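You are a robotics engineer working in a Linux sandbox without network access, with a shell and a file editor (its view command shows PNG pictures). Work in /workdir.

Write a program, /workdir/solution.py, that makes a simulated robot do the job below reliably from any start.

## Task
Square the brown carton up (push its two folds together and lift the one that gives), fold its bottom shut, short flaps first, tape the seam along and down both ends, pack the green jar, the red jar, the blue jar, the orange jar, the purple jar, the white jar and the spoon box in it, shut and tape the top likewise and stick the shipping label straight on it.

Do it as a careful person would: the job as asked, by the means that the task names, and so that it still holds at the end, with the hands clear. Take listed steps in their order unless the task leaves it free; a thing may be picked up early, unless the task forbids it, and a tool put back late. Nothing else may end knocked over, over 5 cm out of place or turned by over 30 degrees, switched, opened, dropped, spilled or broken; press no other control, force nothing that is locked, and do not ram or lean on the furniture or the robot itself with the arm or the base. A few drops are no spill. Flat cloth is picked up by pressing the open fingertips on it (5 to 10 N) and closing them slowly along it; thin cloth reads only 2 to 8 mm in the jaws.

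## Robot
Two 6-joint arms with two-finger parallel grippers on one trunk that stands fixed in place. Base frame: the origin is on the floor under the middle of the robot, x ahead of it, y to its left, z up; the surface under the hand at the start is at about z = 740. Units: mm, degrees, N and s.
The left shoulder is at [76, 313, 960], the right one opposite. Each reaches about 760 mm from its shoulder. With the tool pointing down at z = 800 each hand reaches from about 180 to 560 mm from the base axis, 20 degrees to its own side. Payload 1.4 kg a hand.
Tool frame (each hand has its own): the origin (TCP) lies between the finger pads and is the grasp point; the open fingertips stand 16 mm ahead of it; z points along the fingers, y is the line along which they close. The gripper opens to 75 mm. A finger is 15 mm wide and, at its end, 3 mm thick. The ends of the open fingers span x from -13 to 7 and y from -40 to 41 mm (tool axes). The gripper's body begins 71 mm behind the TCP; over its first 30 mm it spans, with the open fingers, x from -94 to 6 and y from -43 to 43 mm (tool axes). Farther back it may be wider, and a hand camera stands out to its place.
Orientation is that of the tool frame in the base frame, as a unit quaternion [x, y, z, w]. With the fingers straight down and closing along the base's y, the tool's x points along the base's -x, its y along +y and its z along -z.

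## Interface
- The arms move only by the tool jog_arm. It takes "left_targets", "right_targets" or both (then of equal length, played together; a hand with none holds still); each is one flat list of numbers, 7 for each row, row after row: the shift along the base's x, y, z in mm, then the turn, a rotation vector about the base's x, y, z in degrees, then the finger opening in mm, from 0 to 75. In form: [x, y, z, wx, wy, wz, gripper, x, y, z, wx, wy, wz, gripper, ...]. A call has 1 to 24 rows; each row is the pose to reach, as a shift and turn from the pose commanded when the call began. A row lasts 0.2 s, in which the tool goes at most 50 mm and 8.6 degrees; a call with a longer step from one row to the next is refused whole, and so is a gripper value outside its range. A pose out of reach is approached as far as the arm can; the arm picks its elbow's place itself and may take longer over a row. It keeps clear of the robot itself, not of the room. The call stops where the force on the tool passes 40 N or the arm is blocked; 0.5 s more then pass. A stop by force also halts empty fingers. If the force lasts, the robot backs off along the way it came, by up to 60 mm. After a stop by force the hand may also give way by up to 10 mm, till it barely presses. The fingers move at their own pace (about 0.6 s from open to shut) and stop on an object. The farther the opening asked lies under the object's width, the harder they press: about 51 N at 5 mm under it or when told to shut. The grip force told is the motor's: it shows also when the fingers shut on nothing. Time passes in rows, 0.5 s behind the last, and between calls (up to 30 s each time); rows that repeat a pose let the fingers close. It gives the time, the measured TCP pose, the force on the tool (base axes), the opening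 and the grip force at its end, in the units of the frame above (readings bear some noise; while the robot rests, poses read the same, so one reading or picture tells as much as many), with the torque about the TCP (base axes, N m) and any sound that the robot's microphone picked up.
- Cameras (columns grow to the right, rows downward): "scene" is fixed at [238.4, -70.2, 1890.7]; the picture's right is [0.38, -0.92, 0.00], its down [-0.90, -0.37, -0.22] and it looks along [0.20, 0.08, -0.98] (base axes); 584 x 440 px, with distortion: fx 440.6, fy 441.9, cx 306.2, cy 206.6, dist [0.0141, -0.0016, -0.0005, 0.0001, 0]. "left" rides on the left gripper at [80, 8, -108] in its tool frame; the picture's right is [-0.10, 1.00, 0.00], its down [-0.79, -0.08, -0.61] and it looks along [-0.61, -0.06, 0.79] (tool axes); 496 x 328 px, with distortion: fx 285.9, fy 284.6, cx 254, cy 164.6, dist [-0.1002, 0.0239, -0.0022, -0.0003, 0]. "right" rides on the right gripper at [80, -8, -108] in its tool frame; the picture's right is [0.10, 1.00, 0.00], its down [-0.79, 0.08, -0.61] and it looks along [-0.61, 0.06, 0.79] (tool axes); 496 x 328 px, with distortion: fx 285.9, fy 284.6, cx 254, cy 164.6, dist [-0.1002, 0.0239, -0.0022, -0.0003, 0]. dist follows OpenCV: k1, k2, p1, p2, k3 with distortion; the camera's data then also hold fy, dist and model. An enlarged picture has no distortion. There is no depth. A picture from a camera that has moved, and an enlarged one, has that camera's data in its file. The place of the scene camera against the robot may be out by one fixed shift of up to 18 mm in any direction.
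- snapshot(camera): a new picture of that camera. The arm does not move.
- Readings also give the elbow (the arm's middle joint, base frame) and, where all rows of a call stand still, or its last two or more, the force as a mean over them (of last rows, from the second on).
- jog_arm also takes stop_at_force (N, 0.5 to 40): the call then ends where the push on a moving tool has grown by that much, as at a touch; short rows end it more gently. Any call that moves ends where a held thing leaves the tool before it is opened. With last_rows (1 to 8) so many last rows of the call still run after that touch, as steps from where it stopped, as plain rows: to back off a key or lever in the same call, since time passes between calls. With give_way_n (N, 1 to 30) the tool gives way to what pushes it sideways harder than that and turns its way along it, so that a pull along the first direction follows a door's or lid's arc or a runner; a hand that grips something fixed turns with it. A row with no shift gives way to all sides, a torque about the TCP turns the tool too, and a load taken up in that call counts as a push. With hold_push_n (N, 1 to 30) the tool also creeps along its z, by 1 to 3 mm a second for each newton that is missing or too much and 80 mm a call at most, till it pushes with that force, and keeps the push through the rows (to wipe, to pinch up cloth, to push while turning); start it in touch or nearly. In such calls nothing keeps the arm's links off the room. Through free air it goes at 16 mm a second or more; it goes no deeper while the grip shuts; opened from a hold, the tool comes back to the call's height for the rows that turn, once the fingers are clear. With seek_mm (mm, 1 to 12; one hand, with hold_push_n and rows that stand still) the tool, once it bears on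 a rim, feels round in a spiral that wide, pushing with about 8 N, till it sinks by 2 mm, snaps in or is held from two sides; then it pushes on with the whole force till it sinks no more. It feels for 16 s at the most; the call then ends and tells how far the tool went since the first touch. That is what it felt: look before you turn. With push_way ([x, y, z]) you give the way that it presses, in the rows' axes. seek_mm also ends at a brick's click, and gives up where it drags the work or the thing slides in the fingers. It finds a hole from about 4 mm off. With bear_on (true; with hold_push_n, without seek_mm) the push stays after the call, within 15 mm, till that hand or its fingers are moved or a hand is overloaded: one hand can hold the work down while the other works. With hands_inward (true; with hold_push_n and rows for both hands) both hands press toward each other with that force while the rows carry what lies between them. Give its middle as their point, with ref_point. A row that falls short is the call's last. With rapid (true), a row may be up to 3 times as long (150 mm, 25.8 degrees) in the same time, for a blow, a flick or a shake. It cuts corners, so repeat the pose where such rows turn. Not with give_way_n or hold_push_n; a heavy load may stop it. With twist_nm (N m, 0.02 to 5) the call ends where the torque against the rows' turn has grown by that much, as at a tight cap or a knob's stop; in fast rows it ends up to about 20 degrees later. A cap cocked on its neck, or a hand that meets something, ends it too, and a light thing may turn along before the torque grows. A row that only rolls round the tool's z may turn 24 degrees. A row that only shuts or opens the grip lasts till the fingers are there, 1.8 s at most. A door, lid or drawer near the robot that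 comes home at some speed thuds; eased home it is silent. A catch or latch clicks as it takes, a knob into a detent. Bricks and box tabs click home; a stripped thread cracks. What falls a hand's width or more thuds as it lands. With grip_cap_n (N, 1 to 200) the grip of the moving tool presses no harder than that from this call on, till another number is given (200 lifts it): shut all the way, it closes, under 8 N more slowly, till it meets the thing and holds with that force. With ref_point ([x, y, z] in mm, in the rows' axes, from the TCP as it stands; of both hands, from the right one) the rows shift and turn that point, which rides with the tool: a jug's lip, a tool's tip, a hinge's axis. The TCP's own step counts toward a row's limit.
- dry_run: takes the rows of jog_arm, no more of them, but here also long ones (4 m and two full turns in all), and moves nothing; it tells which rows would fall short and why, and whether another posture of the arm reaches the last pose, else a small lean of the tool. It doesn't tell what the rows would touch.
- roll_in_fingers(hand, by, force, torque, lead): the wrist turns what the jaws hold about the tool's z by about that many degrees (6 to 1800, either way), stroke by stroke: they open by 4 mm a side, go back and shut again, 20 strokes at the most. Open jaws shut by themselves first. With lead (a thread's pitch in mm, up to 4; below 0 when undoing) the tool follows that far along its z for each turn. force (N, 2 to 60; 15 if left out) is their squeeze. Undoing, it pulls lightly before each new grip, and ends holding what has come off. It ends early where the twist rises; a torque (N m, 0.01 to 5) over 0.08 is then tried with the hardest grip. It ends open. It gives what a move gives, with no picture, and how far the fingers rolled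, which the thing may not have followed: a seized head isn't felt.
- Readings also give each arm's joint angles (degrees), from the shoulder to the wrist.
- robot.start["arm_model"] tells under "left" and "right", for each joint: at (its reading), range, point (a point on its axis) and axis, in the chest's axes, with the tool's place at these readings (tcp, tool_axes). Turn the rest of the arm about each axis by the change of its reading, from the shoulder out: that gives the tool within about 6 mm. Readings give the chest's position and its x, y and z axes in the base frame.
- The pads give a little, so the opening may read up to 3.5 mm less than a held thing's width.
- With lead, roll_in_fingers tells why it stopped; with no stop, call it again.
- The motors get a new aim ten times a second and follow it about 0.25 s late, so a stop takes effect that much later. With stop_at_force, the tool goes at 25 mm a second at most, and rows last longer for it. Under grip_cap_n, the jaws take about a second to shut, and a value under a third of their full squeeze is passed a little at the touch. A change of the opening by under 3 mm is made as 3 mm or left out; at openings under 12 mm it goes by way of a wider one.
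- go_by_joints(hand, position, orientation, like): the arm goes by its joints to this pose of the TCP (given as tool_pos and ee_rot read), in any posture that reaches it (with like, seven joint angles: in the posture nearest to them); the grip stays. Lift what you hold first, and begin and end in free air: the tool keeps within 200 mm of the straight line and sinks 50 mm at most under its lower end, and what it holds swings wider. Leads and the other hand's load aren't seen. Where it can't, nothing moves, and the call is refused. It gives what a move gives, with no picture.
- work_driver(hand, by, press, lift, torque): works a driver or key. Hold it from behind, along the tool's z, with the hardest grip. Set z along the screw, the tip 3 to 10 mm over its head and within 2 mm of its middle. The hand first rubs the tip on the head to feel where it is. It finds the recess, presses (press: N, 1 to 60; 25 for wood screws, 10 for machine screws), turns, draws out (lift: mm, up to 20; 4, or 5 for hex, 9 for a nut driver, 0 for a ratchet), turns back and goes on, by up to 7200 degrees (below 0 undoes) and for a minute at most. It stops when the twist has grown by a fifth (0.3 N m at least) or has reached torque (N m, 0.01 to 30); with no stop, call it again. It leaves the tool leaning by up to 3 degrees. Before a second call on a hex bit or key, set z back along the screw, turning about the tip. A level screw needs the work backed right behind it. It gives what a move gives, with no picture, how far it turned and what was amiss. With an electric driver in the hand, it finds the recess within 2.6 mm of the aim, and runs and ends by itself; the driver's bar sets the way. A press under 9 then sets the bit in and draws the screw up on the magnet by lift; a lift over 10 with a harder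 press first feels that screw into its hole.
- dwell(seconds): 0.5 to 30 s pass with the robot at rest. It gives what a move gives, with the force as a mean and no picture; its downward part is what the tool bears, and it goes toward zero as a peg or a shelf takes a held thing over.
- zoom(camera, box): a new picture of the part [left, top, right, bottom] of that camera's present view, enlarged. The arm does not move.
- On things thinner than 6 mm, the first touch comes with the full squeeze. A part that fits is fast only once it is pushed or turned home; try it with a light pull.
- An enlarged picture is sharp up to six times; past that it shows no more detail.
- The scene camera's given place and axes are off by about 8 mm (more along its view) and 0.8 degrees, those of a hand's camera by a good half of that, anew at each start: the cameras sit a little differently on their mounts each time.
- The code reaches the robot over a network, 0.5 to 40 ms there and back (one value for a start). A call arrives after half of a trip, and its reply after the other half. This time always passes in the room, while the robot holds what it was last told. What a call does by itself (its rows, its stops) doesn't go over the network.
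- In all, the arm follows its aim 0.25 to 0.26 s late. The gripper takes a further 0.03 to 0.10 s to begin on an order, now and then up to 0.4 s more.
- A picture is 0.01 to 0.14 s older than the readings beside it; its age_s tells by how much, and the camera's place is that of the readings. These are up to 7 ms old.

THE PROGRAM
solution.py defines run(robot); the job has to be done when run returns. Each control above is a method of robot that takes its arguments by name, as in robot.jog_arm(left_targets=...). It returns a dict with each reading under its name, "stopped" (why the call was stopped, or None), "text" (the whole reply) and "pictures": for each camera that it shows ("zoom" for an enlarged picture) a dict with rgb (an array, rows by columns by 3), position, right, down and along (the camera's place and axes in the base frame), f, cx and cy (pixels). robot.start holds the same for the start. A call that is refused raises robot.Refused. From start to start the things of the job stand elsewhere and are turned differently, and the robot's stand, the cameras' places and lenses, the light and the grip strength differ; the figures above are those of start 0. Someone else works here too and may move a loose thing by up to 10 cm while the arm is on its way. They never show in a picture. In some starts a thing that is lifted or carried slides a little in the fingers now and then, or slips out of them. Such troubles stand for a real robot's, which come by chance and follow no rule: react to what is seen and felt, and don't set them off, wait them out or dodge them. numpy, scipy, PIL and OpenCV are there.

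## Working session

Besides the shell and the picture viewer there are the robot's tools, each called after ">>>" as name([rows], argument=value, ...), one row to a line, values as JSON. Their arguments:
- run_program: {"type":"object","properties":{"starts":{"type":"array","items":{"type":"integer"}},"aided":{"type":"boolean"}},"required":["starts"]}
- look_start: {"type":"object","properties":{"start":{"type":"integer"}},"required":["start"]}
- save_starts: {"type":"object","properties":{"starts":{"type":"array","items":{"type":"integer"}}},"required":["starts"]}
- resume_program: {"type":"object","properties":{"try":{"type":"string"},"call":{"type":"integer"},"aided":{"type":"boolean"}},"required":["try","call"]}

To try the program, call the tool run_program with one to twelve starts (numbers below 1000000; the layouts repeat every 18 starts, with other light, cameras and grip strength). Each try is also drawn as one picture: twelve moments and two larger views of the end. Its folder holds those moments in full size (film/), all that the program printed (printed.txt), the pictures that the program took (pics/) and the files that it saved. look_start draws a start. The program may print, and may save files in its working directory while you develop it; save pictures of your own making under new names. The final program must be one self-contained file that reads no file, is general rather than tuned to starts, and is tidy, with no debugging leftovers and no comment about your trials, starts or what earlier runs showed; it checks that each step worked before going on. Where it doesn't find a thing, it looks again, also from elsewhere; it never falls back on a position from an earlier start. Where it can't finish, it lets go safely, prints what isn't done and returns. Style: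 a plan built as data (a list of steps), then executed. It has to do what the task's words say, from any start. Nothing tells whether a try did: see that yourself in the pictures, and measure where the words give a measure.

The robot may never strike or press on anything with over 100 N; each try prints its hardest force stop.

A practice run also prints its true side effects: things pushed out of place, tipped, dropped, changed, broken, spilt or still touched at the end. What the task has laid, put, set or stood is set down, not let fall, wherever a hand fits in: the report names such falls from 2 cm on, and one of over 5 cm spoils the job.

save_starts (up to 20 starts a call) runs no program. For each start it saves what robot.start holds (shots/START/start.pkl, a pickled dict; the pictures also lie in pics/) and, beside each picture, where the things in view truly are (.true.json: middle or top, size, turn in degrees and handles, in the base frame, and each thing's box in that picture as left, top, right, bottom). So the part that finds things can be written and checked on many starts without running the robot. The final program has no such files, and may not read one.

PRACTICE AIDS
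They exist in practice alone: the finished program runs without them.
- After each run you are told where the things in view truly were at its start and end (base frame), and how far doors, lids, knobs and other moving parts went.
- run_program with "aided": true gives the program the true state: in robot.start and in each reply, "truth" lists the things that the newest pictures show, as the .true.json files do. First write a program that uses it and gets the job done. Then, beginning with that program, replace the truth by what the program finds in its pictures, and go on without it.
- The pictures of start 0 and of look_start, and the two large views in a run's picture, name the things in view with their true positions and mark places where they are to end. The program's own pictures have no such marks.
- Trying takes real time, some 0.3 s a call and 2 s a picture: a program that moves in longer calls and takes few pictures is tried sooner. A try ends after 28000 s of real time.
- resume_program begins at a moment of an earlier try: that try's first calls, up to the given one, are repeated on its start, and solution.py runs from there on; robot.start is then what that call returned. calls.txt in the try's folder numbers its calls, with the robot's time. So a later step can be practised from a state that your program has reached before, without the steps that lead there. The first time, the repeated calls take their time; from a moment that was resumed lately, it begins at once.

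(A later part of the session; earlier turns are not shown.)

>>> run_program(starts=[0,1,2,3,4,5,6,7,8,9,10,11], aided=true)

```text
start 0: the program ran to its end; ended at 304 s after 214 calls; force stops 0; side effects: none; picture: runs/058_start0/film.png
truly, at the start (base frame, mm): green jar middle [455.0, 197.0, 768.0], turned 146.0 degrees; brown carton inside top [433.0, -45.0, 818.0], turned -90.0 degrees; red jar middle [469.0, 273.0, 768.0], turned 172.0 degrees; blue jar middle [709.0, 162.0, 768.0], turned -107.0 degrees; orange jar middle [555.0, 124.0, 768.0], turned 82.0 degrees; purple jar middle [627.0, -69.0, 768.0], turned -41.0 degrees; white jar middle [543.0, 217.0, 768.0], turned -95.0 degrees; spoon box middle [695.0, 247.0, 756.0], turned -154.0 degrees; shipping label middle [583.0, -515.0, 815.0], turned -90.0 degrees; brown carton back bottom flap middle [389.0, -195.0, 751.0], turned to 0.0 degrees (shut 90.0, open 0.0); brown carton front bottom flap middle [389.0, -45.0, 742.0], turned to 0.0 degrees (shut 90.0, open 0.0); brown carton left bottom flap middle [393.0, -10.0, 748.0], turned to 0.0 degrees (shut 90.0, open 0.0); brown carton back wall middle [473.0, -195.0, 751.0], turned to 178.0 degrees (shut 90.0, open 0.0); red baby shorts middle [534.0, 420.0, 768.0], its own corners (two of the hem, then the upper outer ends) [[516.0, 365.0, 745.0], [480.0, 436.0, 745.0], [538.0, 459.0, 745.0], [570.0, 464.0, 746.0]], the middle of its top edge [525.0, 497.0, 773.0], 33% lying open; brown carton left wall middle [473.0, -10.0, 748.0], turned to 2.0 degrees (shut 90.0, open 0.0); laundry basket middle [538.0, 425.0, 772.0], turned -90.0 degrees
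truly, at the end (base frame, mm): green jar middle [455.0, 197.0, 768.0], turned 146.0 degrees; brown carton inside top [433.0, -45.0, 818.0], turned -90.0 degrees; red jar middle [469.0, 273.0, 768.0], turned 172.0 degrees; blue jar middle [709.0, 162.0, 768.0], turned -107.0 degrees; orange jar middle [555.0, 124.0, 768.0], turned 82.0 degrees; purple jar middle [627.0, -69.0, 768.0], turned -41.0 degrees; white jar middle [543.0, 217.0, 768.0], turned -95.0 degrees; spoon box middle [695.0, 247.0, 756.0], turned -154.0 degrees; shipping label middle [583.0, -515.0, 815.0], turned -90.0 degrees; brown carton back bottom flap middle [389.0, -195.0, 751.0], turned to 0.0 degrees (shut 90.0, open 0.0); red tape gun middle [506.0, -381.0, 769.0], turned 2.0 degrees; red baby shorts middle [534.0, 420.0, 768.0], its own corners (two of the hem, then the upper outer ends) [[516.0, 365.0, 745.0], [480.0, 436.0, 745.0], [538.0, 459.0, 745.0], [570.0, 464.0, 746.0]], the middle of its top edge [525.0, 497.0, 773.0], 33% lying open; laundry basket middle [538.0, 425.0, 772.0], turned -90.0 degrees; brown carton back wall middle [473.0, -195.0, 751.0], turned to 178.0 degrees (shut 90.0, open 0.0); brown carton back top flap middle [557.0, -195.0, 751.0], turned to 0.0 degrees (shut 90.0, open 0.0); label feeder middle [609.0, -515.0, 777.0], turned -90.0 degrees
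truly, parts that move: brown carton back bottom flap turns from 90 (shut) to 0 (open) degrees: 0 at the start, 0 to 0 on the way, 0 at the end; brown carton front bottom flap turns from 90 (shut) to 0 (open) degrees: 0 at the start, 0 to 0 on the way, 0 at the end; brown carton left bottom flap turns from 90 (shut) to 0 (open) degrees: 0 at the start, 0 to 0 on the way, 0 at the end; brown carton back wall turns from 90 (shut) to 0 (open) degrees: 178 at the start, 178 to 178 on the way, 178 at the end; brown carton left wall turns from 90 (shut) to 0 (open) degrees: 2 at the start, 2 to 2 on the way, 2 at the end; brown carton back top flap turns from 90 (shut) to 0 (open) degrees: 0 at the start, 0 to 0 on the way, 0 at the end; brown carton left top flap turns from 90 (shut) to 0 (open) degrees: 0 at the start, 0 to 0 on the way, 0 at the end; brown carton front top flap turns from 90 (shut) to 0 (open) degrees: 0 at the start, 0 to 0 on the way, -0 at the end

start 1: the program ran to its end; ended at 0 s after 1 calls; force stops 0; side effects: none; picture: runs/058_start1/film.png
truly, at the start (base frame, mm): brown carton middle [440.0, 66.0, 742.0], turned -81.0 degrees; green jar middle [291.0, 191.0, 768.0], turned -155.0 degrees; brown carton inside top [401.0, 60.0, 818.0], turned -81.0 degrees; red jar middle [297.0, 366.0, 768.0], turned -118.0 degrees; blue jar middle [317.0, 278.0, 768.0], turned -106.0 degrees; orange jar middle [408.0, 305.0, 768.0], turned 154.0 degrees; purple jar middle [590.0, 89.0, 768.0], turned 136.0 degrees; white jar middle [652.0, 331.0, 768.0], turned -111.0 degrees; spoon box middle [526.0, 259.0, 756.0], turned 46.0 degrees; shipping label middle [589.0, -420.0, 815.0], turned -101.0 degrees; brown carton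 back bottom flap middle [380.0, -95.0, 751.0], turned to 0.0 degrees (shut 90.0, open 0.0); brown carton front bottom flap middle [357.0, 54.0, 742.0], turned to 0.0 degrees (shut 90.0, open 0.0); brown carton left bottom flap middle [356.0, 89.0, 748.0], turned to 0.0 degrees (shut 90.0, open 0.0); brown carton back wall middle [463.0, -82.0, 751.0], turned to 178.0 degrees (shut 90.0, open 0.0); brown carton left wall middle [435.0, 101.0, 748.0], turned to 2.0 degrees (shut 90.0, open 0.0); brown carton back top flap middle [546.0, -70.0, 751.0], turned to 0.0 degrees (shut 90.0, open 0.0)
truly, at the end (base frame, mm): brown carton middle [440.0, 66.0, 742.0], turned -81.0 degrees; green jar middle [291.0, 191.0, 768.0], turned -155.0 degrees; brown carton inside top [401.0, 60.0, 818.0], turned -81.0 degrees; red jar middle [297.0, 366.0, 768.0], turned -118.0 degrees; blue jar middle [317.0, 278.0, 768.0], turned -106.0 degrees; orange jar middle [408.0, 305.0, 768.0], turned 154.0 degrees; purple jar middle [590.0, 89.0, 768.0], turned 136.0 degrees; white jar middle [652.0, 331.0, 768.0], turned -111.0 degrees; spoon box middle [526.0, 259.0, 756.0], turned 46.0 degrees; shipping label middle [589.0, -420.0, 815.0], turned -101.0 degrees; brown carton back bottom flap middle [380.0, -95.0, 751.0], turned to 0.0 degrees (shut 90.0, open 0.0); brown carton front bottom flap middle [357.0, 54.0, 742.0], turned to 0.0 degrees (shut 90.0, open 0.0); brown carton left bottom flap middle [356.0, 89.0, 748.0], turned to 0.0 degrees (shut 90.0, open 0.0); brown carton back wall middle [463.0, -82.0, 751.0], turned to 178.0 degrees (shut 90.0, open 0.0); brown carton left wall middle [435.0, 101.0, 748.0], turned to 2.0 degrees (shut 90.0, open 0.0); brown carton back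 top flap middle [546.0, -70.0, 751.0], turned to 0.0 degrees (shut 90.0, open 0.0)
truly, parts that move: brown carton back bottom flap turns from 90 (shut) to 0 (open) degrees: 0 at the start, 0 to 0 on the way, 0 at the end; brown carton front bottom flap turns from 90 (shut) to 0 (open) degrees: 0 at the start, 0 to 0 on the way, 0 at the end; brown carton left bottom flap turns from 90 (shut) to 0 (open) degrees: 0 at the start, 0 to 0 on the way, 0 at the end; brown carton back wall turns from 90 (shut) to 0 (open) degrees: 178 at the start, 178 to 178 on the way, 178 at the end; brown carton left wall turns from 90 (shut) to 0 (open) degrees: 2 at the start, 2 to 2 on the way, 2 at the end; brown carton back top flap turns from 90 (shut) to 0 (open) degrees: 0 at the start, 0 to 0 on the way, 0 at the end
, in call
    reply = getattr(self.robot, control)(**arguments)
           ~~~~~~~~~~~~^^
Refused: 75.1 is not a number from 0 to 75

start 2: the program ran to its end; ended at 295 s after 206 calls; force stops 0; side effects: none; picture: runs/058_start2/film.png
truly, at the start (base frame, mm): brown carton middle [398.0, 134.0, 742.0], turned -88.0 degrees; green jar middle [424.0, 298.0, 768.0], turned 104.0 degrees; brown carton inside top [358.0, 132.0, 818.0], turned -88.0 degrees; red jar middle [516.0, 390.0, 768.0], turned -75.0 degrees; blue jar middle [651.0, 327.0, 768.0], turned 139.0 degrees; orange jar middle [404.0, 419.0, 768.0], turned -10.0 degrees; purple jar middle [297.0, 323.0, 768.0], turned -113.0 degrees; white jar middle [608.0, 102.0, 768.0], turned 173.0 degrees; spoon box middle [579.0, 218.0, 756.0], turned 125.0 degrees; shipping label middle [488.0, -379.0, 815.0], turned -89.0 degrees; brown carton back bottom flap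 middle [320.0, -19.0, 751.0], turned to 0.0 degrees (shut 90.0, open 0.0); brown carton back wall middle [404.0, -16.0, 751.0], turned to 178.0 degrees (shut 90.0, open 0.0); brown carton left bottom flap middle [317.0, 166.0, 748.0], turned to 0.0 degrees (shut 90.0, open 0.0); brown carton left wall middle [397.0, 169.0, 748.0], turned to 2.0 degrees (shut 90.0, open 0.0); brown carton front bottom flap middle [314.0, 130.0, 742.0], turned to 0.0 degrees (shut 90.0, open 0.0); brown carton left top flap middle [477.0, 172.0, 748.0], turned to 0.0 degrees (shut 90.0, open 0.0)
truly, at the end (base frame, mm): green jar middle [424.0, 298.0, 768.0], turned 104.0 degrees; brown carton inside top [359.0, 132.0, 818.0], turned -88.0 degrees; red jar middle [516.0, 390.0, 768.0], turned -75.0 degrees; blue jar middle [651.0, 327.0, 768.0], turned 139.0 degrees; orange jar middle [404.0, 419.0, 768.0], turned -10.0 degrees; purple jar middle [297.0, 323.0, 768.0], turned -113.0 degrees; white jar middle [608.0, 102.0, 768.0], turned 173.0 degrees; spoon box middle [579.0, 218.0, 756.0], turned 125.0 degrees; shipping label middle [488.0, -379.0, 815.0], turned -89.0 degrees; label feeder middle [514.0, -378.0, 777.0], turned -89.0 degrees; red tape gun middle [431.0, -218.0, 769.0], turned 0.0 degrees; brown carton left bottom flap middle [317.0, 166.0, 748.0], turned to 0.0 degrees (shut 90.0, open 0.0); brown carton left wall middle [397.0, 169.0, 748.0], turned to 2.0 degrees (shut 90.0, open 0.0); bearing bush middle [408.0, -560.0, 749.0], turned -90.0 degrees; red baby shorts middle [434.0, 570.0, 768.0], its own corners (two of the hem, then the upper outer ends) [[416.0, 515.0, 745.0], [380.0, 586.0, 745.0], [438.0, 609.0, 745.0], [470.0, 614.0, 746.0]], the middle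 of its top edge [425.0, 647.0, 773.0], 33% lying open; brown carton left top flap middle [477.0, 172.0, 748.0], turned to 0.0 degrees (shut 90.0, open 0.0)
truly, parts that move: brown carton back bottom flap turns from 90 (shut) to 0 (open) degrees: 0 at the start, 0 to 0 on the way, 0 at the end; brown carton back wall turns from 90 (shut) to 0 (open) degrees: 178 at the start, 178 to 178 on the way, 178 at the end; brown carton left bottom flap turns from 90 (shut) to 0 (open) degrees: 0 at the start, 0 to 0 on the way, 0 at the end; brown carton left wall turns from 90 (shut) to 0 (open) degrees: 2 at the start, 2 to 2 on the way, 2 at the end; brown carton front bottom flap turns from 90 (shut) to 0 (open) degrees: 0 at the start, 0 to 0 on the way, 0 at the end; brown carton left top flap turns from 90 (shut) to 0 (open) degrees: 0 at the start, 0 to 0 on the way, 0 at the end; brown carton front top flap turns from 90 (shut) to 0 (open) degrees: 0 at the start, 0 to 0 on the way, -0 at the end; brown carton right bottom flap turns from 90 (shut) to 0 (open) degrees: -0 at the start, -0 to -0 on the way, 0 at the end

start 3: the program ran to its end; ended at 339 s after 231 calls; force stops 0; side effects: none; picture: runs/058_start3/film.png
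truly, at the start (base frame, mm): brown carton middle [267.0, 219.0, 742.0], turned -96.0 degrees; green jar middle [309.0, 398.0, 768.0], turned -144.0 degrees; brown carton inside top [227.0, 223.0, 818.0], turned -96.0 degrees; red jar middle [221.0, 419.0, 768.0], turned 1.0 degrees; blue jar middle [390.0, 338.0, 768.0], turned -163.0 degrees; orange jar middle [511.0, 254.0, 768.0], turned 48.0 degrees; purple jar middle [489.0, 92.0, 768.0], turned 45.0 degrees; white jar middle [408.0, 430.0, 768.0], turned 112.0 degrees; spoon box middle [591.0, 379.0, 756.0], turned -8.0 degrees; shipping label middle [416.0, -333.0, 815.0], turned -88.0 degrees; brown carton back wall middle [251.0, 69.0, 751.0], turned to 178.0 degrees (shut 90.0, open 0.0); brown carton back top flap middle [334.0, 60.0, 751.0], turned to 0.0 degrees (shut 90.0, open 0.0); brown carton left wall middle [270.0, 253.0, 748.0], turned to 2.0 degrees (shut 90.0, open 0.0); brown carton back bottom flap middle [167.0, 79.0, 751.0], turned to 0.0 degrees (shut 90.0, open 0.0); brown carton left bottom flap middle [191.0, 262.0, 748.0], turned to 0.0 degrees (shut 90.0, open 0.0); brown carton left top flap middle [350.0, 245.0, 748.0], turned to -0.0 degrees (shut 90.0, open 0.0)
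truly, at the end (base frame, mm): brown carton middle [267.0, 218.0, 742.0], turned -96.0 degrees; green jar middle [309.0, 398.0, 768.0], turned -144.0 degrees; brown carton inside top [227.0, 223.0, 818.0], turned -96.0 degrees; red jar middle [221.0, 419.0, 768.0], turned 1.0 degrees; blue jar middle [390.0, 338.0, 768.0], turned -163.0 degrees; orange jar middle [511.0, 254.0, 768.0], turned 48.0 degrees; white jar middle [408.0, 430.0, 768.0], turned 112.0 degrees; spoon box middle [591.0, 379.0, 756.0], turned -8.0 degrees; shipping label middle [416.0, -333.0, 815.0], turned -88.0 degrees; label feeder middle [442.0, -332.0, 777.0], turned -88.0 degrees; brown carton left top flap middle [350.0, 245.0, 748.0], turned to 0.0 degrees (shut 90.0, open 0.0); brown carton left wall middle [270.0, 253.0, 748.0], turned to 2.0 degrees (shut 90.0, open 0.0); bearing bush middle [358.0, -510.0, 749.0], turned -90.0 degrees; red tape gun middle [360.0, -172.0, 769.0], turned 6.0 degrees; brown carton front top flap middle [350.0, 209.0, 742.0], turned to 0.0 degrees (shut 90.0, open 0.0); brown carton left bottom flap middle [191.0, 262.0, 748.0], turned to 0.0 degrees (shut 90.0, open 0.0)
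truly, parts that move: brown carton back wall turns from 90 (shut) to 0 (open) degrees: 178 at the start, 178 to 178 on the way, 178 at the end; brown carton back top flap turns from 90 (shut) to 0 (open) degrees: 0 at the start, 0 to 0 on the way, 0 at the end; brown carton left wall turns from 90 (shut) to 0 (open) degrees: 2 at the start, 2 to 2 on the way, 2 at the end; brown carton back bottom flap turns from 90 (shut) to 0 (open) degrees: 0 at the start, 0 to 0 on the way, 0 at the end; brown carton left bottom flap turns from 90 (shut) to 0 (open) degrees: 0 at the start, 0 to 0 on the way, 0 at the end; brown carton left top flap turns from 90 (shut) to 0 (open) degrees: -0 at the start, -0 to -0 on the way, 0 at the end; brown carton front bottom flap turns from 90 (shut) to 0 (open) degrees: 0 at the start, 0 to 0 on the way, 0 at the end; brown carton front top flap turns from 90 (shut) to 0 (open) degrees: -0 at the start, -0 to -0 on the way, 0 at the end

start 4: the program ran to its end; ended at 0 s after 1 calls; force stops 0; side effects: none; picture: runs/058_start4/film.png
truly, at the start (base frame, mm): brown carton middle [415.0, 54.0, 742.0], turned -78.0 degrees; green jar middle [485.0, 230.0, 768.0], turned -31.0 degrees; brown carton inside top [377.0, 46.0, 818.0], turned -78.0 degrees; red jar middle [351.0, 425.0, 768.0], turned -67.0 degrees; blue jar middle [574.0, 292.0, 768.0], turned 163.0 degrees; orange jar middle [773.0, 245.0, 768.0], turned 43.0 degrees; purple jar middle [373.0, 234.0, 768.0], turned -100.0 degrees; white jar middle [450.0, 319.0, 768.0], turned 18.0 degrees; spoon box middle [664.0, 230.0, 756.0], turned -86.0 degrees; shipping label middle [673.0, -432.0, 815.0], turned -95.0 degrees; brown carton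 front bottom flap middle [334.0, 37.0, 742.0], turned to 0.0 degrees (shut 90.0, open 0.0); brown carton back bottom flap middle [365.0, -110.0, 751.0], turned to 0.0 degrees (shut 90.0, open 0.0); brown carton left bottom flap middle [330.0, 72.0, 748.0], turned to 0.0 degrees (shut 90.0, open 0.0); brown carton right bottom flap middle [376.0, -143.0, 744.0], turned to -0.0 degrees (shut 90.0, open 0.0); brown carton back wall middle [447.0, -92.0, 751.0], turned to 178.0 degrees (shut 90.0, open 0.0); brown carton left wall middle [408.0, 89.0, 748.0], turned to 2.0 degrees (shut 90.0, open 0.0)
truly, at the end (base frame, mm): brown carton middle [415.0, 54.0, 742.0], turned -78.0 degrees; green jar middle [485.0, 230.0, 768.0], turned -31.0 degrees; brown carton inside top [377.0, 46.0, 818.0], turned -78.0 degrees; red jar middle [351.0, 425.0, 768.0], turned -67.0 degrees; blue jar middle [574.0, 292.0, 768.0], turned 163.0 degrees; orange jar middle [773.0, 245.0, 768.0], turned 43.0 degrees; purple jar middle [373.0, 234.0, 768.0], turned -100.0 degrees; white jar middle [450.0, 319.0, 768.0], turned 18.0 degrees; spoon box middle [664.0, 230.0, 756.0], turned -86.0 degrees; shipping label middle [673.0, -432.0, 815.0], turned -95.0 degrees; brown carton front bottom flap middle [334.0, 37.0, 742.0], turned to 0.0 degrees (shut 90.0, open 0.0); brown carton back bottom flap middle [365.0, -110.0, 751.0], turned to 0.0 degrees (shut 90.0, open 0.0); brown carton left bottom flap middle [330.0, 72.0, 748.0], turned to 0.0 degrees (shut 90.0, open 0.0); brown carton right bottom flap middle [376.0, -143.0, 744.0], turned to -0.0 degrees (shut 90.0, open 0.0); brown carton back wall middle [447.0, -92.0, 751.0], turned to 178.0 degrees (shut 90.0, open 0.0); brown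 carton left wall middle [408.0, 89.0, 748.0], turned to 2.0 degrees (shut 90.0, open 0.0)
truly, parts that move: brown carton front bottom flap turns from 90 (shut) to 0 (open) degrees: 0 at the start, 0 to 0 on the way, 0 at the end; brown carton back bottom flap turns from 90 (shut) to 0 (open) degrees: 0 at the start, 0 to 0 on the way, 0 at the end; brown carton left bottom flap turns from 90 (shut) to 0 (open) degrees: 0 at the start, 0 to 0 on the way, 0 at the end; brown carton right bottom flap turns from 90 (shut) to 0 (open) degrees: -0 at the start, -0 to -0 on the way, -0 at the end; brown carton back wall turns from 90 (shut) to 0 (open) degrees: 178 at the start, 178 to 178 on the way, 178 at the end; brown carton left wall turns from 90 (shut) to 0 (open) degrees: 2 at the start, 2 to 2 on the way, 2 at the end
, in call
    reply = getattr(self.robot, control)(**arguments)
           ~~~~~~~~~~~~^^
Refused: 75.1 is not a number from 0 to 75

start 5: the program ran to its end; ended at 321 s after 216 calls; force stops 0; side effects: none; picture: runs/058_start5/film.png
truly, at the start (base frame, mm): brown carton middle [473.0, -45.0, 742.0], turned -90.0 degrees; green jar middle [632.0, 145.0, 768.0], turned -92.0 degrees; brown carton inside top [433.0, -45.0, 818.0], turned -90.0 degrees; red jar middle [600.0, 252.0, 768.0], turned -89.0 degrees; blue jar middle [509.0, 160.0, 768.0], turned -16.0 degrees; orange jar middle [635.0, 65.0, 768.0], turned -56.0 degrees; purple jar middle [677.0, -62.0, 768.0], turned 60.0 degrees; white jar middle [715.0, 159.0, 768.0], turned 30.0 degrees; spoon box middle [494.0, 254.0, 756.0], turned -18.0 degrees; shipping label middle [583.0, -515.0, 815.0], turned -90.0 degrees; brown carton back bottom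 flap middle [389.0, -195.0, 751.0], turned to 0.0 degrees (shut 90.0, open 0.0); brown carton back wall middle [473.0, -195.0, 751.0], turned to 178.0 degrees (shut 90.0, open 0.0); brown carton front bottom flap middle [389.0, -45.0, 742.0], turned to 0.0 degrees (shut 90.0, open 0.0); brown carton left bottom flap middle [393.0, -10.0, 748.0], turned to 0.0 degrees (shut 90.0, open 0.0); brown carton left wall middle [473.0, -10.0, 748.0], turned to 2.0 degrees (shut 90.0, open 0.0); brown carton back top flap middle [557.0, -195.0, 751.0], turned to 0.0 degrees (shut 90.0, open 0.0)
truly, at the end (base frame, mm): green jar middle [632.0, 145.0, 768.0], turned -92.0 degrees; brown carton inside top [433.0, -45.0, 818.0], turned -90.0 degrees; red jar middle [600.0, 252.0, 768.0], turned -89.0 degrees; blue jar middle [509.0, 160.0, 768.0], turned -16.0 degrees; orange jar middle [635.0, 65.0, 768.0], turned -56.0 degrees; purple jar middle [677.0, -62.0, 768.0], turned 60.0 degrees; white jar middle [715.0, 159.0, 768.0], turned 30.0 degrees; spoon box middle [494.0, 254.0, 756.0], turned -18.0 degrees; shipping label middle [583.0, -515.0, 815.0], turned -90.0 degrees; red tape gun middle [506.0, -381.0, 769.0], turned 2.0 degrees; brown carton back bottom flap middle [389.0, -195.0, 751.0], turned to 0.0 degrees (shut 90.0, open 0.0); red baby shorts middle [534.0, 420.0, 768.0], its own corners (two of the hem, then the upper outer ends) [[516.0, 365.0, 745.0], [480.0, 436.0, 745.0], [538.0, 459.0, 745.0], [570.0, 464.0, 746.0]], the middle of its top edge [525.0, 497.0, 773.0], 33% lying open; laundry basket middle [538.0, 425.0, 772.0], turned -90.0 degrees; brown carton back wall middle [473.0, -195.0, 751.0], turned to 178.0 degrees (shut 90.0, open 0.0);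 brown carton back top flap middle [557.0, -195.0, 751.0], turned to 0.0 degrees (shut 90.0, open 0.0); label feeder middle [609.0, -515.0, 777.0], turned -90.0 degrees
truly, parts that move: brown carton back bottom flap turns from 90 (shut) to 0 (open) degrees: 0 at the start, 0 to 0 on the way, 0 at the end; brown carton back wall turns from 90 (shut) to 0 (open) degrees: 178 at the start, 178 to 178 on the way, 178 at the end; brown carton front bottom flap turns from 90 (shut) to 0 (open) degrees: 0 at the start, 0 to 0 on the way, 0 at the end; brown carton left bottom flap turns from 90 (shut) to 0 (open) degrees: 0 at the start, 0 to 0 on the way, 0 at the end; brown carton left wall turns from 90 (shut) to 0 (open) degrees: 2 at the start, 2 to 2 on the way, 2 at the end; brown carton back top flap turns from 90 (shut) to 0 (open) degrees: 0 at the start, 0 to 0 on the way, 0 at the end; brown carton left top flap turns from 90 (shut) to 0 (open) degrees: 0 at the start, 0 to 0 on the way, 0 at the end; brown carton front top flap turns from 90 (shut) to 0 (open) degrees: 0 at the start, 0 to 0 on the way, -0 at the end

start 6: the program ran to its end; ended at 303 s after 210 calls; force stops 0; side effects: none; picture: runs/058_start6/film.png
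truly, at the start (base frame, mm): brown carton middle [373.0, 5.0, 742.0], turned -90.0 degrees; green jar middle [244.0, 161.0, 768.0], turned 162.0 degrees; brown carton inside top [333.0, 5.0, 818.0], turned -90.0 degrees; red jar middle [242.0, 236.0, 768.0], turned 97.0 degrees; blue jar middle [449.0, 180.0, 768.0], turned 134.0 degrees; orange jar middle [317.0, 239.0, 768.0], turned -89.0 degrees; purple jar middle [575.0, 93.0, 768.0], turned -171.0 degrees; white jar middle [446.0, 279.0, 768.0], turned -28.0 degrees; spoon box middle [600.0, 204.0, 756.0], turned 100.0 degrees; shipping label middle [483.0, -465.0, 815.0], turned -90.0 degrees; brown carton front bottom flap middle [289.0, 5.0, 742.0], turned to 0.0 degrees (shut 90.0, open 0.0); brown carton left bottom flap middle [293.0, 40.0, 748.0], turned to 0.0 degrees (shut 90.0, open 0.0); brown carton back bottom flap middle [289.0, -145.0, 751.0], turned to 0.0 degrees (shut 90.0, open 0.0); brown carton left wall middle [373.0, 40.0, 748.0], turned to 2.0 degrees (shut 90.0, open 0.0); brown carton back wall middle [373.0, -145.0, 751.0], turned to 178.0 degrees (shut 90.0, open 0.0); brown carton right bottom flap middle [293.0, -180.0, 744.0], turned to -0.0 degrees (shut 90.0, open 0.0)
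truly, at the end (base frame, mm): green jar middle [244.0, 161.0, 768.0], turned 162.0 degrees; brown carton inside top [333.0, 5.0, 818.0], turned -90.0 degrees; red jar middle [242.0, 236.0, 768.0], turned 97.0 degrees; blue jar middle [449.0, 180.0, 768.0], turned 134.0 degrees; orange jar middle [317.0, 239.0, 768.0], turned -89.0 degrees; white jar middle [446.0, 279.0, 768.0], turned -28.0 degrees; spoon box middle [600.0, 204.0, 756.0], turned 100.0 degrees; shipping label middle [483.0, -465.0, 815.0], turned -90.0 degrees; red tape gun middle [406.0, -331.0, 769.0], turned 2.0 degrees; red baby shorts middle [434.0, 470.0, 768.0], its own corners (two of the hem, then the upper outer ends) [[416.0, 415.0, 745.0], [380.0, 486.0, 745.0], [438.0, 509.0, 745.0], [470.0, 514.0, 746.0]], the middle of its top edge [425.0, 547.0, 773.0], 33% lying open; laundry basket middle [438.0, 475.0, 772.0], turned -90.0 degrees; label feeder middle [509.0, -465.0, 777.0], turned -90.0 degrees; brown carton right wall middle [373.0, -180.0, 744.0], turned to 2.0 degrees (shut 90.0, open 0.0); brown carton right bottom flap middle [293.0, -180.0, 744.0], turned to 0.0 degrees (shut 90.0, open 0.0); brown carton back wall middle [373.0, -145.0, 751.0], turned to 178.0 degrees (shut 90.0, open 0.0); brown carton back bottom flap middle [289.0, -145.0, 751.0], turned to 0.0 degrees (shut 90.0, open 0.0)
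truly, parts that move: brown carton front bottom flap turns from 90 (shut) to 0 (open) degrees: 0 at the start, 0 to 0 on the way, 0 at the end; brown carton left bottom flap turns from 90 (shut) to 0 (open) degrees: 0 at the start, 0 to 0 on the way, 0 at the end; brown carton back bottom flap turns from 90 (shut) to 0 (open) degrees: 0 at the start, 0 to 0 on the way, 0 at the end; brown carton left wall turns from 90 (shut) to 0 (open) degrees: 2 at the start, 2 to 2 on the way, 2 at the end; brown carton back wall turns from 90 (shut) to 0 (open) degrees: 178 at the start, 178 to 178 on the way, 178 at the end; brown carton right bottom flap turns from 90 (shut) to 0 (open) degrees: -0 at the start, -0 to -0 on the way, 0 at the end; brown carton left top flap turns from 90 (shut) to 0 (open) degrees: 0 at the start, 0 to 0 on the way, 0 at the end; brown carton right wall turns from 90 (shut) to 0 (open) degrees: 2 at the start, 2 to 2 on the way, 2 at the end

start 7: the program ran to its end; ended at 303 s after 211 calls; force stops 0; side effects: none; picture: runs/058_start7/film.png
truly, at the start (base frame, mm): brown carton middle [316.0, 4.0, 742.0], turned -91.0 degrees; green jar middle [209.0, 158.0, 768.0], turned -28.0 degrees; brown carton inside top [276.0, 4.0, 818.0], turned -91.0 degrees; red jar middle [425.0, 186.0, 768.0], turned 15.0 degrees; blue jar middle [320.0, 174.0, 768.0], turned -102.0 degrees; orange jar middle [244.0, 283.0, 768.0], turned -44.0 degrees; purple jar middle [524.0, -34.0, 768.0], turned -138.0 degrees; white jar middle [520.0, 98.0, 768.0], turned -8.0 degrees; spoon box middle [548.0, 211.0, 756.0], turned 24.0 degrees; shipping label middle [417.0, -478.0, 815.0], turned -95.0 degrees; brown carton back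 bottom flap middle [230.0, -145.0, 751.0], turned to 0.0 degrees (shut 90.0, open 0.0); brown carton back wall middle [314.0, -146.0, 751.0], turned to 178.0 degrees (shut 90.0, open 0.0); brown carton front bottom flap middle [232.0, 5.0, 742.0], turned to 0.0 degrees (shut 90.0, open 0.0); brown carton right bottom flap middle [233.0, -180.0, 744.0], turned to -0.0 degrees (shut 90.0, open 0.0); brown carton left bottom flap middle [236.0, 40.0, 748.0], turned to 0.0 degrees (shut 90.0, open 0.0); brown carton right wall middle [313.0, -181.0, 744.0], turned to 2.0 degrees (shut 90.0, open 0.0)
truly, at the end (base frame, mm): brown carton middle [316.0, 4.0, 742.0], turned -91.0 degrees; green jar middle [209.0, 158.0, 768.0], turned -28.0 degrees; brown carton inside top [276.0, 4.0, 818.0], turned -91.0 degrees; red jar middle [425.0, 186.0, 768.0], turned 15.0 degrees; blue jar middle [320.0, 174.0, 768.0], turned -102.0 degrees; orange jar middle [244.0, 283.0, 768.0], turned -44.0 degrees; purple jar middle [524.0, -34.0, 768.0], turned -138.0 degrees; spoon box middle [548.0, 211.0, 756.0], turned 24.0 degrees; shipping label middle [417.0, -478.0, 815.0], turned -95.0 degrees; red tape gun middle [369.0, -317.0, 769.0], turned 0.0 degrees; red baby shorts middle [384.0, 470.0, 768.0], its own corners (two of the hem, then the upper outer ends) [[366.0, 415.0, 745.0], [330.0, 486.0, 745.0], [388.0, 509.0, 745.0], [420.0, 515.0, 746.0]], the middle of its top edge [375.0, 547.0, 773.0], 33% lying open; laundry basket middle [388.0, 475.0, 772.0], turned -90.0 degrees; label feeder middle [443.0, -481.0, 777.0], turned -95.0 degrees; brown carton right wall middle [313.0, -181.0, 744.0], turned to 2.0 degrees (shut 90.0, open 0.0); brown carton back wall middle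 [314.0, -146.0, 751.0], turned to 178.0 degrees (shut 90.0, open 0.0); brown carton right bottom flap middle [233.0, -180.0, 744.0], turned to 0.0 degrees (shut 90.0, open 0.0)
truly, parts that move: brown carton back bottom flap turns from 90 (shut) to 0 (open) degrees: 0 at the start, 0 to 0 on the way, 0 at the end; brown carton back wall turns from 90 (shut) to 0 (open) degrees: 178 at the start, 178 to 178 on the way, 178 at the end; brown carton front bottom flap turns from 90 (shut) to 0 (open) degrees: 0 at the start, 0 to 0 on the way, 0 at the end; brown carton right bottom flap turns from 90 (shut) to 0 (open) degrees: -0 at the start, -0 to -0 on the way, 0 at the end; brown carton left bottom flap turns from 90 (shut) to 0 (open) degrees: 0 at the start, 0 to 0 on the way, 0 at the end; brown carton right wall turns from 90 (shut) to 0 (open) degrees: 2 at the start, 2 to 2 on the way, 2 at the end; brown carton left wall turns from 90 (shut) to 0 (open) degrees: 2 at the start, 2 to 2 on the way, 2 at the end; brown carton left top flap turns from 90 (shut) to 0 (open) degrees: 0 at the start, 0 to 0 on the way, 0 at the end

start 8: the program ran to its end; ended at 310 s after 217 calls; force stops 0; side effects: none; picture: runs/058_start8/film.png
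truly, at the start (base frame, mm): brown carton middle [355.0, 58.0, 742.0], turned -92.0 degrees; green jar middle [454.0, 205.0, 768.0], turned 154.0 degrees; brown carton inside top [315.0, 59.0, 818.0], turned -92.0 degrees; red jar middle [346.0, 312.0, 768.0], turned 75.0 degrees; blue jar middle [494.0, 289.0, 768.0], turned 23.0 degrees; orange jar middle [595.0, 223.0, 768.0], turned -34.0 degrees; purple jar middle [570.0, 125.0, 768.0], turned -123.0 degrees; white jar middle [294.0, 222.0, 768.0], turned 82.0 degrees; spoon box middle [570.0, -100.0, 756.0], turned -115.0 degrees; shipping label middle [499.0, -436.0, 815.0], turned -91.0 degrees; brown carton back bottom flap middle [266.0, -89.0, 751.0], turned to 0.0 degrees (shut 90.0, open 0.0); brown carton back wall middle [350.0, -92.0, 751.0], turned to 178.0 degrees (shut 90.0, open 0.0); brown carton front bottom flap middle [271.0, 61.0, 742.0], turned to 0.0 degrees (shut 90.0, open 0.0); brown carton left bottom flap middle [276.0, 96.0, 748.0], turned to 0.0 degrees (shut 90.0, open 0.0); brown carton left wall middle [356.0, 93.0, 748.0], turned to 2.0 degrees (shut 90.0, open 0.0); brown carton back top flap middle [433.0, -95.0, 751.0], turned to 0.0 degrees (shut 90.0, open 0.0)
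truly, at the end (base frame, mm): brown carton middle [355.0, 58.0, 742.0], turned -92.0 degrees; green jar middle [454.0, 205.0, 768.0], turned 154.0 degrees; brown carton inside top [315.0, 59.0, 818.0], turned -92.0 degrees; red jar middle [346.0, 312.0, 768.0], turned 75.0 degrees; blue jar middle [494.0, 289.0, 768.0], turned 23.0 degrees; orange jar middle [595.0, 223.0, 768.0], turned -34.0 degrees; purple jar middle [570.0, 125.0, 768.0], turned -123.0 degrees; white jar middle [294.0, 222.0, 768.0], turned 82.0 degrees; spoon box middle [570.0, -100.0, 756.0], turned -115.0 degrees; shipping label middle [499.0, -436.0, 815.0], turned -91.0 degrees; red tape gun middle [396.0, -278.0, 769.0], turned 3.0 degrees; label feeder middle [525.0, -436.0, 777.0], turned -91.0 degrees; red baby shorts middle [434.0, 520.0, 768.0], its own corners (two of the hem, then the upper outer ends) [[416.0, 465.0, 745.0], [380.0, 536.0, 745.0], [438.0, 559.0, 745.0], [470.0, 564.0, 746.0]], the middle of its top edge [425.0, 597.0, 773.0], 33% lying open; laundry basket middle [438.0, 525.0, 772.0], turned -90.0 degrees; brown carton back wall middle [349.0, -92.0, 751.0], turned to 178.0 degrees (shut 90.0, open 0.0); brown carton left wall middle [356.0, 93.0, 748.0], turned to 2.0 degrees (shut 90.0, open 0.0)
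truly, parts that move: brown carton back bottom flap turns from 90 (shut) to 0 (open) degrees: 0 at the start, 0 to 0 on the way, 0 at the end; brown carton back wall turns from 90 (shut) to 0 (open) degrees: 178 at the start, 178 to 178 on the way, 178 at the end; brown carton front bottom flap turns from 90 (shut) to 0 (open) degrees: 0 at the start, 0 to 0 on the way, 0 at the end; brown carton left bottom flap turns from 90 (shut) to 0 (open) degrees: 0 at the start, 0 to 0 on the way, 0 at the end; brown carton left wall turns from 90 (shut) to 0 (open) degrees: 2 at the start, 2 to 2 on the way, 2 at the end; brown carton back top flap turns from 90 (shut) to 0 (open) degrees: 0 at the start, 0 to 0 on the way, 0 at the end; brown carton left top flap turns from 90 (shut) to 0 (open) degrees: 0 at the start, 0 to 0 on the way, 0 at the end; brown carton front top flap turns from 90 (shut) to 0 (open) degrees: 0 at the start, 0 to 0 on the way, -0 at the end

start 9: the program ran to its end; ended at 325 s after 221 calls; force stops 0; side effects: none; picture: runs/058_start9/film.png
truly, at the start (base frame, mm): brown carton middle [430.0, 155.0, 742.0], turned -76.0 degrees; green jar middle [324.0, 321.0, 768.0], turned 72.0 degrees; brown carton inside top [392.0, 145.0, 818.0], turned -76.0 degrees; red jar middle [364.0, 442.0, 768.0], turned -91.0 degrees; blue jar middle [466.0, 333.0, 768.0], turned 164.0 degrees; orange jar middle [647.0, 453.0, 768.0], turned -46.0 degrees; purple jar middle [616.0, 215.0, 768.0], turned 99.0 degrees; white jar middle [474.0, 458.0, 768.0], turned -22.0 degrees; spoon box middle [549.0, 390.0, 756.0], turned -81.0 degrees; shipping label middle [564.0, -332.0, 815.0], turned -83.0 degrees; brown carton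 back bottom flap middle [386.0, -11.0, 751.0], turned to 0.0 degrees (shut 90.0, open 0.0); brown carton front bottom flap middle [349.0, 134.0, 742.0], turned to 0.0 degrees (shut 90.0, open 0.0); brown carton right bottom flap middle [398.0, -44.0, 744.0], turned to -0.0 degrees (shut 90.0, open 0.0); brown carton left bottom flap middle [344.0, 169.0, 748.0], turned to 0.0 degrees (shut 90.0, open 0.0); brown carton back wall middle [467.0, 10.0, 751.0], turned to 178.0 degrees (shut 90.0, open 0.0); brown carton left wall middle [421.0, 189.0, 748.0], turned to 2.0 degrees (shut 90.0, open 0.0)
truly, at the end (base frame, mm): brown carton middle [430.0, 155.0, 742.0], turned -76.0 degrees; green jar middle [324.0, 321.0, 768.0], turned 72.0 degrees; brown carton inside top [392.0, 145.0, 818.0], turned -76.0 degrees; red jar middle [364.0, 442.0, 768.0], turned -91.0 degrees; blue jar middle [466.0, 333.0, 768.0], turned 164.0 degrees; orange jar middle [647.0, 453.0, 768.0], turned -46.0 degrees; purple jar middle [616.0, 215.0, 768.0], turned 99.0 degrees; white jar middle [474.0, 458.0, 768.0], turned -22.0 degrees; spoon box middle [549.0, 390.0, 756.0], turned -81.0 degrees; shipping label middle [564.0, -332.0, 815.0], turned -83.0 degrees; red tape gun middle [423.0, -172.0, 769.0], turned 0.0 degrees; brown carton left bottom flap middle [344.0, 169.0, 748.0], turned to 0.0 degrees (shut 90.0, open 0.0); brown carton left wall middle [421.0, 189.0, 748.0], turned to 2.0 degrees (shut 90.0, open 0.0); bearing bush middle [458.0, -510.0, 749.0], turned -90.0 degrees; brown carton left top flap middle [499.0, 209.0, 748.0], turned to 0.0 degrees (shut 90.0, open 0.0); label feeder middle [590.0, -329.0, 777.0], turned -83.0 degrees
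truly, parts that move: brown carton back bottom flap turns from 90 (shut) to 0 (open) degrees: 0 at the start, 0 to 0 on the way, 0 at the end; brown carton front bottom flap turns from 90 (shut) to 0 (open) degrees: 0 at the start, 0 to 0 on the way, 0 at the end; brown carton right bottom flap turns from 90 (shut) to 0 (open) degrees: -0 at the start, -0 to -0 on the way, 0 at the end; brown carton left bottom flap turns from 90 (shut) to 0 (open) degrees: 0 at the start, 0 to 0 on the way, 0 at the end; brown carton back wall turns from 90 (shut) to 0 (open) degrees: 178 at the start, 178 to 178 on the way, 178 at the end; brown carton left wall turns from 90 (shut) to 0 (open) degrees: 2 at the start, 2 to 2 on the way, 2 at the end; brown carton left top flap turns from 90 (shut) to 0 (open) degrees: 0 at the start, 0 to 0 on the way, 0 at the end; brown carton front top flap turns from 90 (shut) to 0 (open) degrees: 0 at the start, 0 to 0 on the way, -0 at the end

start 10: the program ran to its end; ended at 341 s after 228 calls; force stops 0; side effects: none; picture: runs/058_start10/film.png
truly, at the start (base frame, mm): brown carton middle [316.0, 127.0, 742.0], turned -95.0 degrees; green jar middle [331.0, 339.0, 768.0], turned -8.0 degrees; brown carton inside top [277.0, 130.0, 818.0], turned -95.0 degrees; red jar middle [266.0, 451.0, 768.0], turned -167.0 degrees; blue jar middle [442.0, 340.0, 768.0], turned -86.0 degrees; orange jar middle [417.0, 423.0, 768.0], turned -1.0 degrees; purple jar middle [554.0, 241.0, 768.0], turned -138.0 degrees; white jar middle [535.0, 364.0, 768.0], turned -43.0 degrees; spoon box middle [647.0, 368.0, 756.0], turned 48.0 degrees; shipping label middle [472.0, -327.0, 815.0], turned -93.0 degrees; brown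 carton back wall middle [302.0, -23.0, 751.0], turned to 178.0 degrees (shut 90.0, open 0.0); brown carton back bottom flap middle [219.0, -15.0, 751.0], turned to 0.0 degrees (shut 90.0, open 0.0); brown carton back top flap middle [386.0, -31.0, 751.0], turned to 0.0 degrees (shut 90.0, open 0.0); brown carton front bottom flap middle [233.0, 135.0, 742.0], turned to 0.0 degrees (shut 90.0, open 0.0); brown carton left wall middle [320.0, 162.0, 748.0], turned to 2.0 degrees (shut 90.0, open 0.0); brown carton left bottom flap middle [240.0, 169.0, 748.0], turned to 0.0 degrees (shut 90.0, open 0.0)
truly, at the end (base frame, mm): brown carton middle [316.0, 127.0, 742.0], turned -95.0 degrees; green jar middle [331.0, 339.0, 768.0], turned -8.0 degrees; brown carton inside top [277.0, 130.0, 818.0], turned -95.0 degrees; red jar middle [266.0, 451.0, 768.0], turned -167.0 degrees; blue jar middle [442.0, 340.0, 768.0], turned -86.0 degrees; orange jar middle [417.0, 423.0, 768.0], turned -1.0 degrees; purple jar middle [554.0, 241.0, 768.0], turned -138.0 degrees; white jar middle [535.0, 364.0, 768.0], turned -43.0 degrees; spoon box middle [647.0, 368.0, 756.0], turned 48.0 degrees; shipping label middle [472.0, -327.0, 815.0], turned -93.0 degrees; label feeder middle [498.0, -328.0, 777.0], turned -93.0 degrees; bearing bush middle [408.0, -510.0, 749.0], turned -90.0 degrees; red tape gun middle [425.0, -170.0, 769.0], turned -1.0 degrees; brown carton left wall middle [320.0, 162.0, 748.0], turned to 2.0 degrees (shut 90.0, open 0.0); brown carton left bottom flap middle [240.0, 169.0, 748.0], turned to 0.0 degrees (shut 90.0, open 0.0); brown carton left top flap middle [399.0, 154.0, 748.0], turned to 0.0 degrees (shut 90.0, open 0.0)
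truly, parts that move: brown carton back wall turns from 90 (shut) to 0 (open) degrees: 178 at the start, 178 to 178 on the way, 178 at the end; brown carton back bottom flap turns from 90 (shut) to 0 (open) degrees: 0 at the start, 0 to 0 on the way, 0 at the end; brown carton back top flap turns from 90 (shut) to 0 (open) degrees: 0 at the start, 0 to 0 on the way, 0 at the end; brown carton front bottom flap turns from 90 (shut) to 0 (open) degrees: 0 at the start, 0 to 0 on the way, 0 at the end; brown carton left wall turns from 90 (shut) to 0 (open) degrees: 2 at the start, 2 to 2 on the way, 2 at the end; brown carton left bottom flap turns from 90 (shut) to 0 (open) degrees: 0 at the start, 0 to 0 on the way, 0 at the end; brown carton left top flap turns from 90 (shut) to 0 (open) degrees: 0 at the start, 0 to 0 on the way, 0 at the end; brown carton front top flap turns from 90 (shut) to 0 (open) degrees: 0 at the start, 0 to 0 on the way, 0 at the end

start 11: the program ran to its end; ended at 340 s after 229 calls; force stops 0; side effects: none; picture: runs/058_start11/film.png
truly, at the start (base frame, mm): brown carton middle [453.0, 146.0, 742.0], turned -67.0 degrees; green jar middle [368.0, 428.0, 768.0], turned 82.0 degrees; brown carton inside top [417.0, 130.0, 818.0], turned -67.0 degrees; red jar middle [291.0, 497.0, 768.0], turned -23.0 degrees; blue jar middle [498.0, 322.0, 768.0], turned 129.0 degrees; orange jar middle [393.0, 333.0, 768.0], turned 56.0 degrees; purple jar middle [644.0, 96.0, 768.0], turned 82.0 degrees; white jar middle [545.0, 448.0, 768.0], turned 82.0 degrees; spoon box middle [594.0, 217.0, 756.0], turned 111.0 degrees; shipping label middle [577.0, -328.0, 815.0], turned -94.0 degrees; bearing bush middle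 [458.0, -510.0, 749.0], turned -90.0 degrees; thumb nut middle [453.0, -580.0, 747.0], turned -90.0 degrees; brown carton left wall middle [439.0, 178.0, 748.0], turned to 2.0 degrees (shut 90.0, open 0.0); label feeder middle [602.0, -329.0, 777.0], turned -94.0 degrees; red tape gun middle [511.0, -177.0, 769.0], turned 1.0 degrees; brown carton left bottom flap middle [366.0, 147.0, 748.0], turned to 0.0 degrees (shut 90.0, open 0.0)
truly, at the end (base frame, mm): green jar middle [368.0, 428.0, 768.0], turned 82.0 degrees; brown carton inside top [417.0, 130.0, 818.0], turned -67.0 degrees; red jar middle [291.0, 497.0, 768.0], turned -23.0 degrees; blue jar middle [498.0, 322.0, 768.0], turned 129.0 degrees; orange jar middle [393.0, 333.0, 768.0], turned 56.0 degrees; purple jar middle [644.0, 96.0, 768.0], turned 82.0 degrees; white jar middle [545.0, 448.0, 768.0], turned 82.0 degrees; spoon box middle [594.0, 217.0, 756.0], turned 111.0 degrees; shipping label middle [577.0, -328.0, 815.0], turned -94.0 degrees; brown carton left wall middle [439.0, 178.0, 748.0], turned to 2.0 degrees (shut 90.0, open 0.0); brown carton left bottom flap middle [366.0, 147.0, 748.0], turned to 0.0 degrees (shut 90.0, open 0.0); bearing bush middle [458.0, -510.0, 749.0], turned -90.0 degrees; brown carton left top flap middle [513.0, 210.0, 748.0], turned to 0.0 degrees (shut 90.0, open 0.0); label feeder middle [602.0, -329.0, 777.0], turned -94.0 degrees; brown carton front bottom flap middle [376.0, 113.0, 742.0], turned to 0.0 degrees (shut 90.0, open 0.0); red tape gun middle [511.0, -177.0, 769.0], turned 1.0 degrees
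truly, parts that move: brown carton left wall turns from 90 (shut) to 0 (open) degrees: 2 at the start, 2 to 2 on the way, 2 at the end; brown carton left bottom flap turns from 90 (shut) to 0 (open) degrees: 0 at the start, 0 to 0 on the way, 0 at the end; brown carton left top flap turns from 90 (shut) to 0 (open) degrees: 0 at the start, 0 to 0 on the way, 0 at the end; brown carton front bottom flap turns from 90 (shut) to 0 (open) degrees: 0 at the start, 0 to 0 on the way, 0 at the end; brown carton front top flap turns from 90 (shut) to 0 (open) degrees: 0 at the start, 0 to 0 on the way, -0 at the end; brown carton back bottom flap turns from 90 (shut) to 0 (open) degrees: 0 at the start, 0 to 0 on the way, 0 at the end; brown carton right bottom flap turns from 90 (shut) to 0 (open) degrees: -0 at the start, -0 to -0 on the way, 0 at the end; brown carton back wall turns from 90 (shut) to 0 (open) degrees: 178 at the start, 178 to 178 on the way, 178 at the end
```

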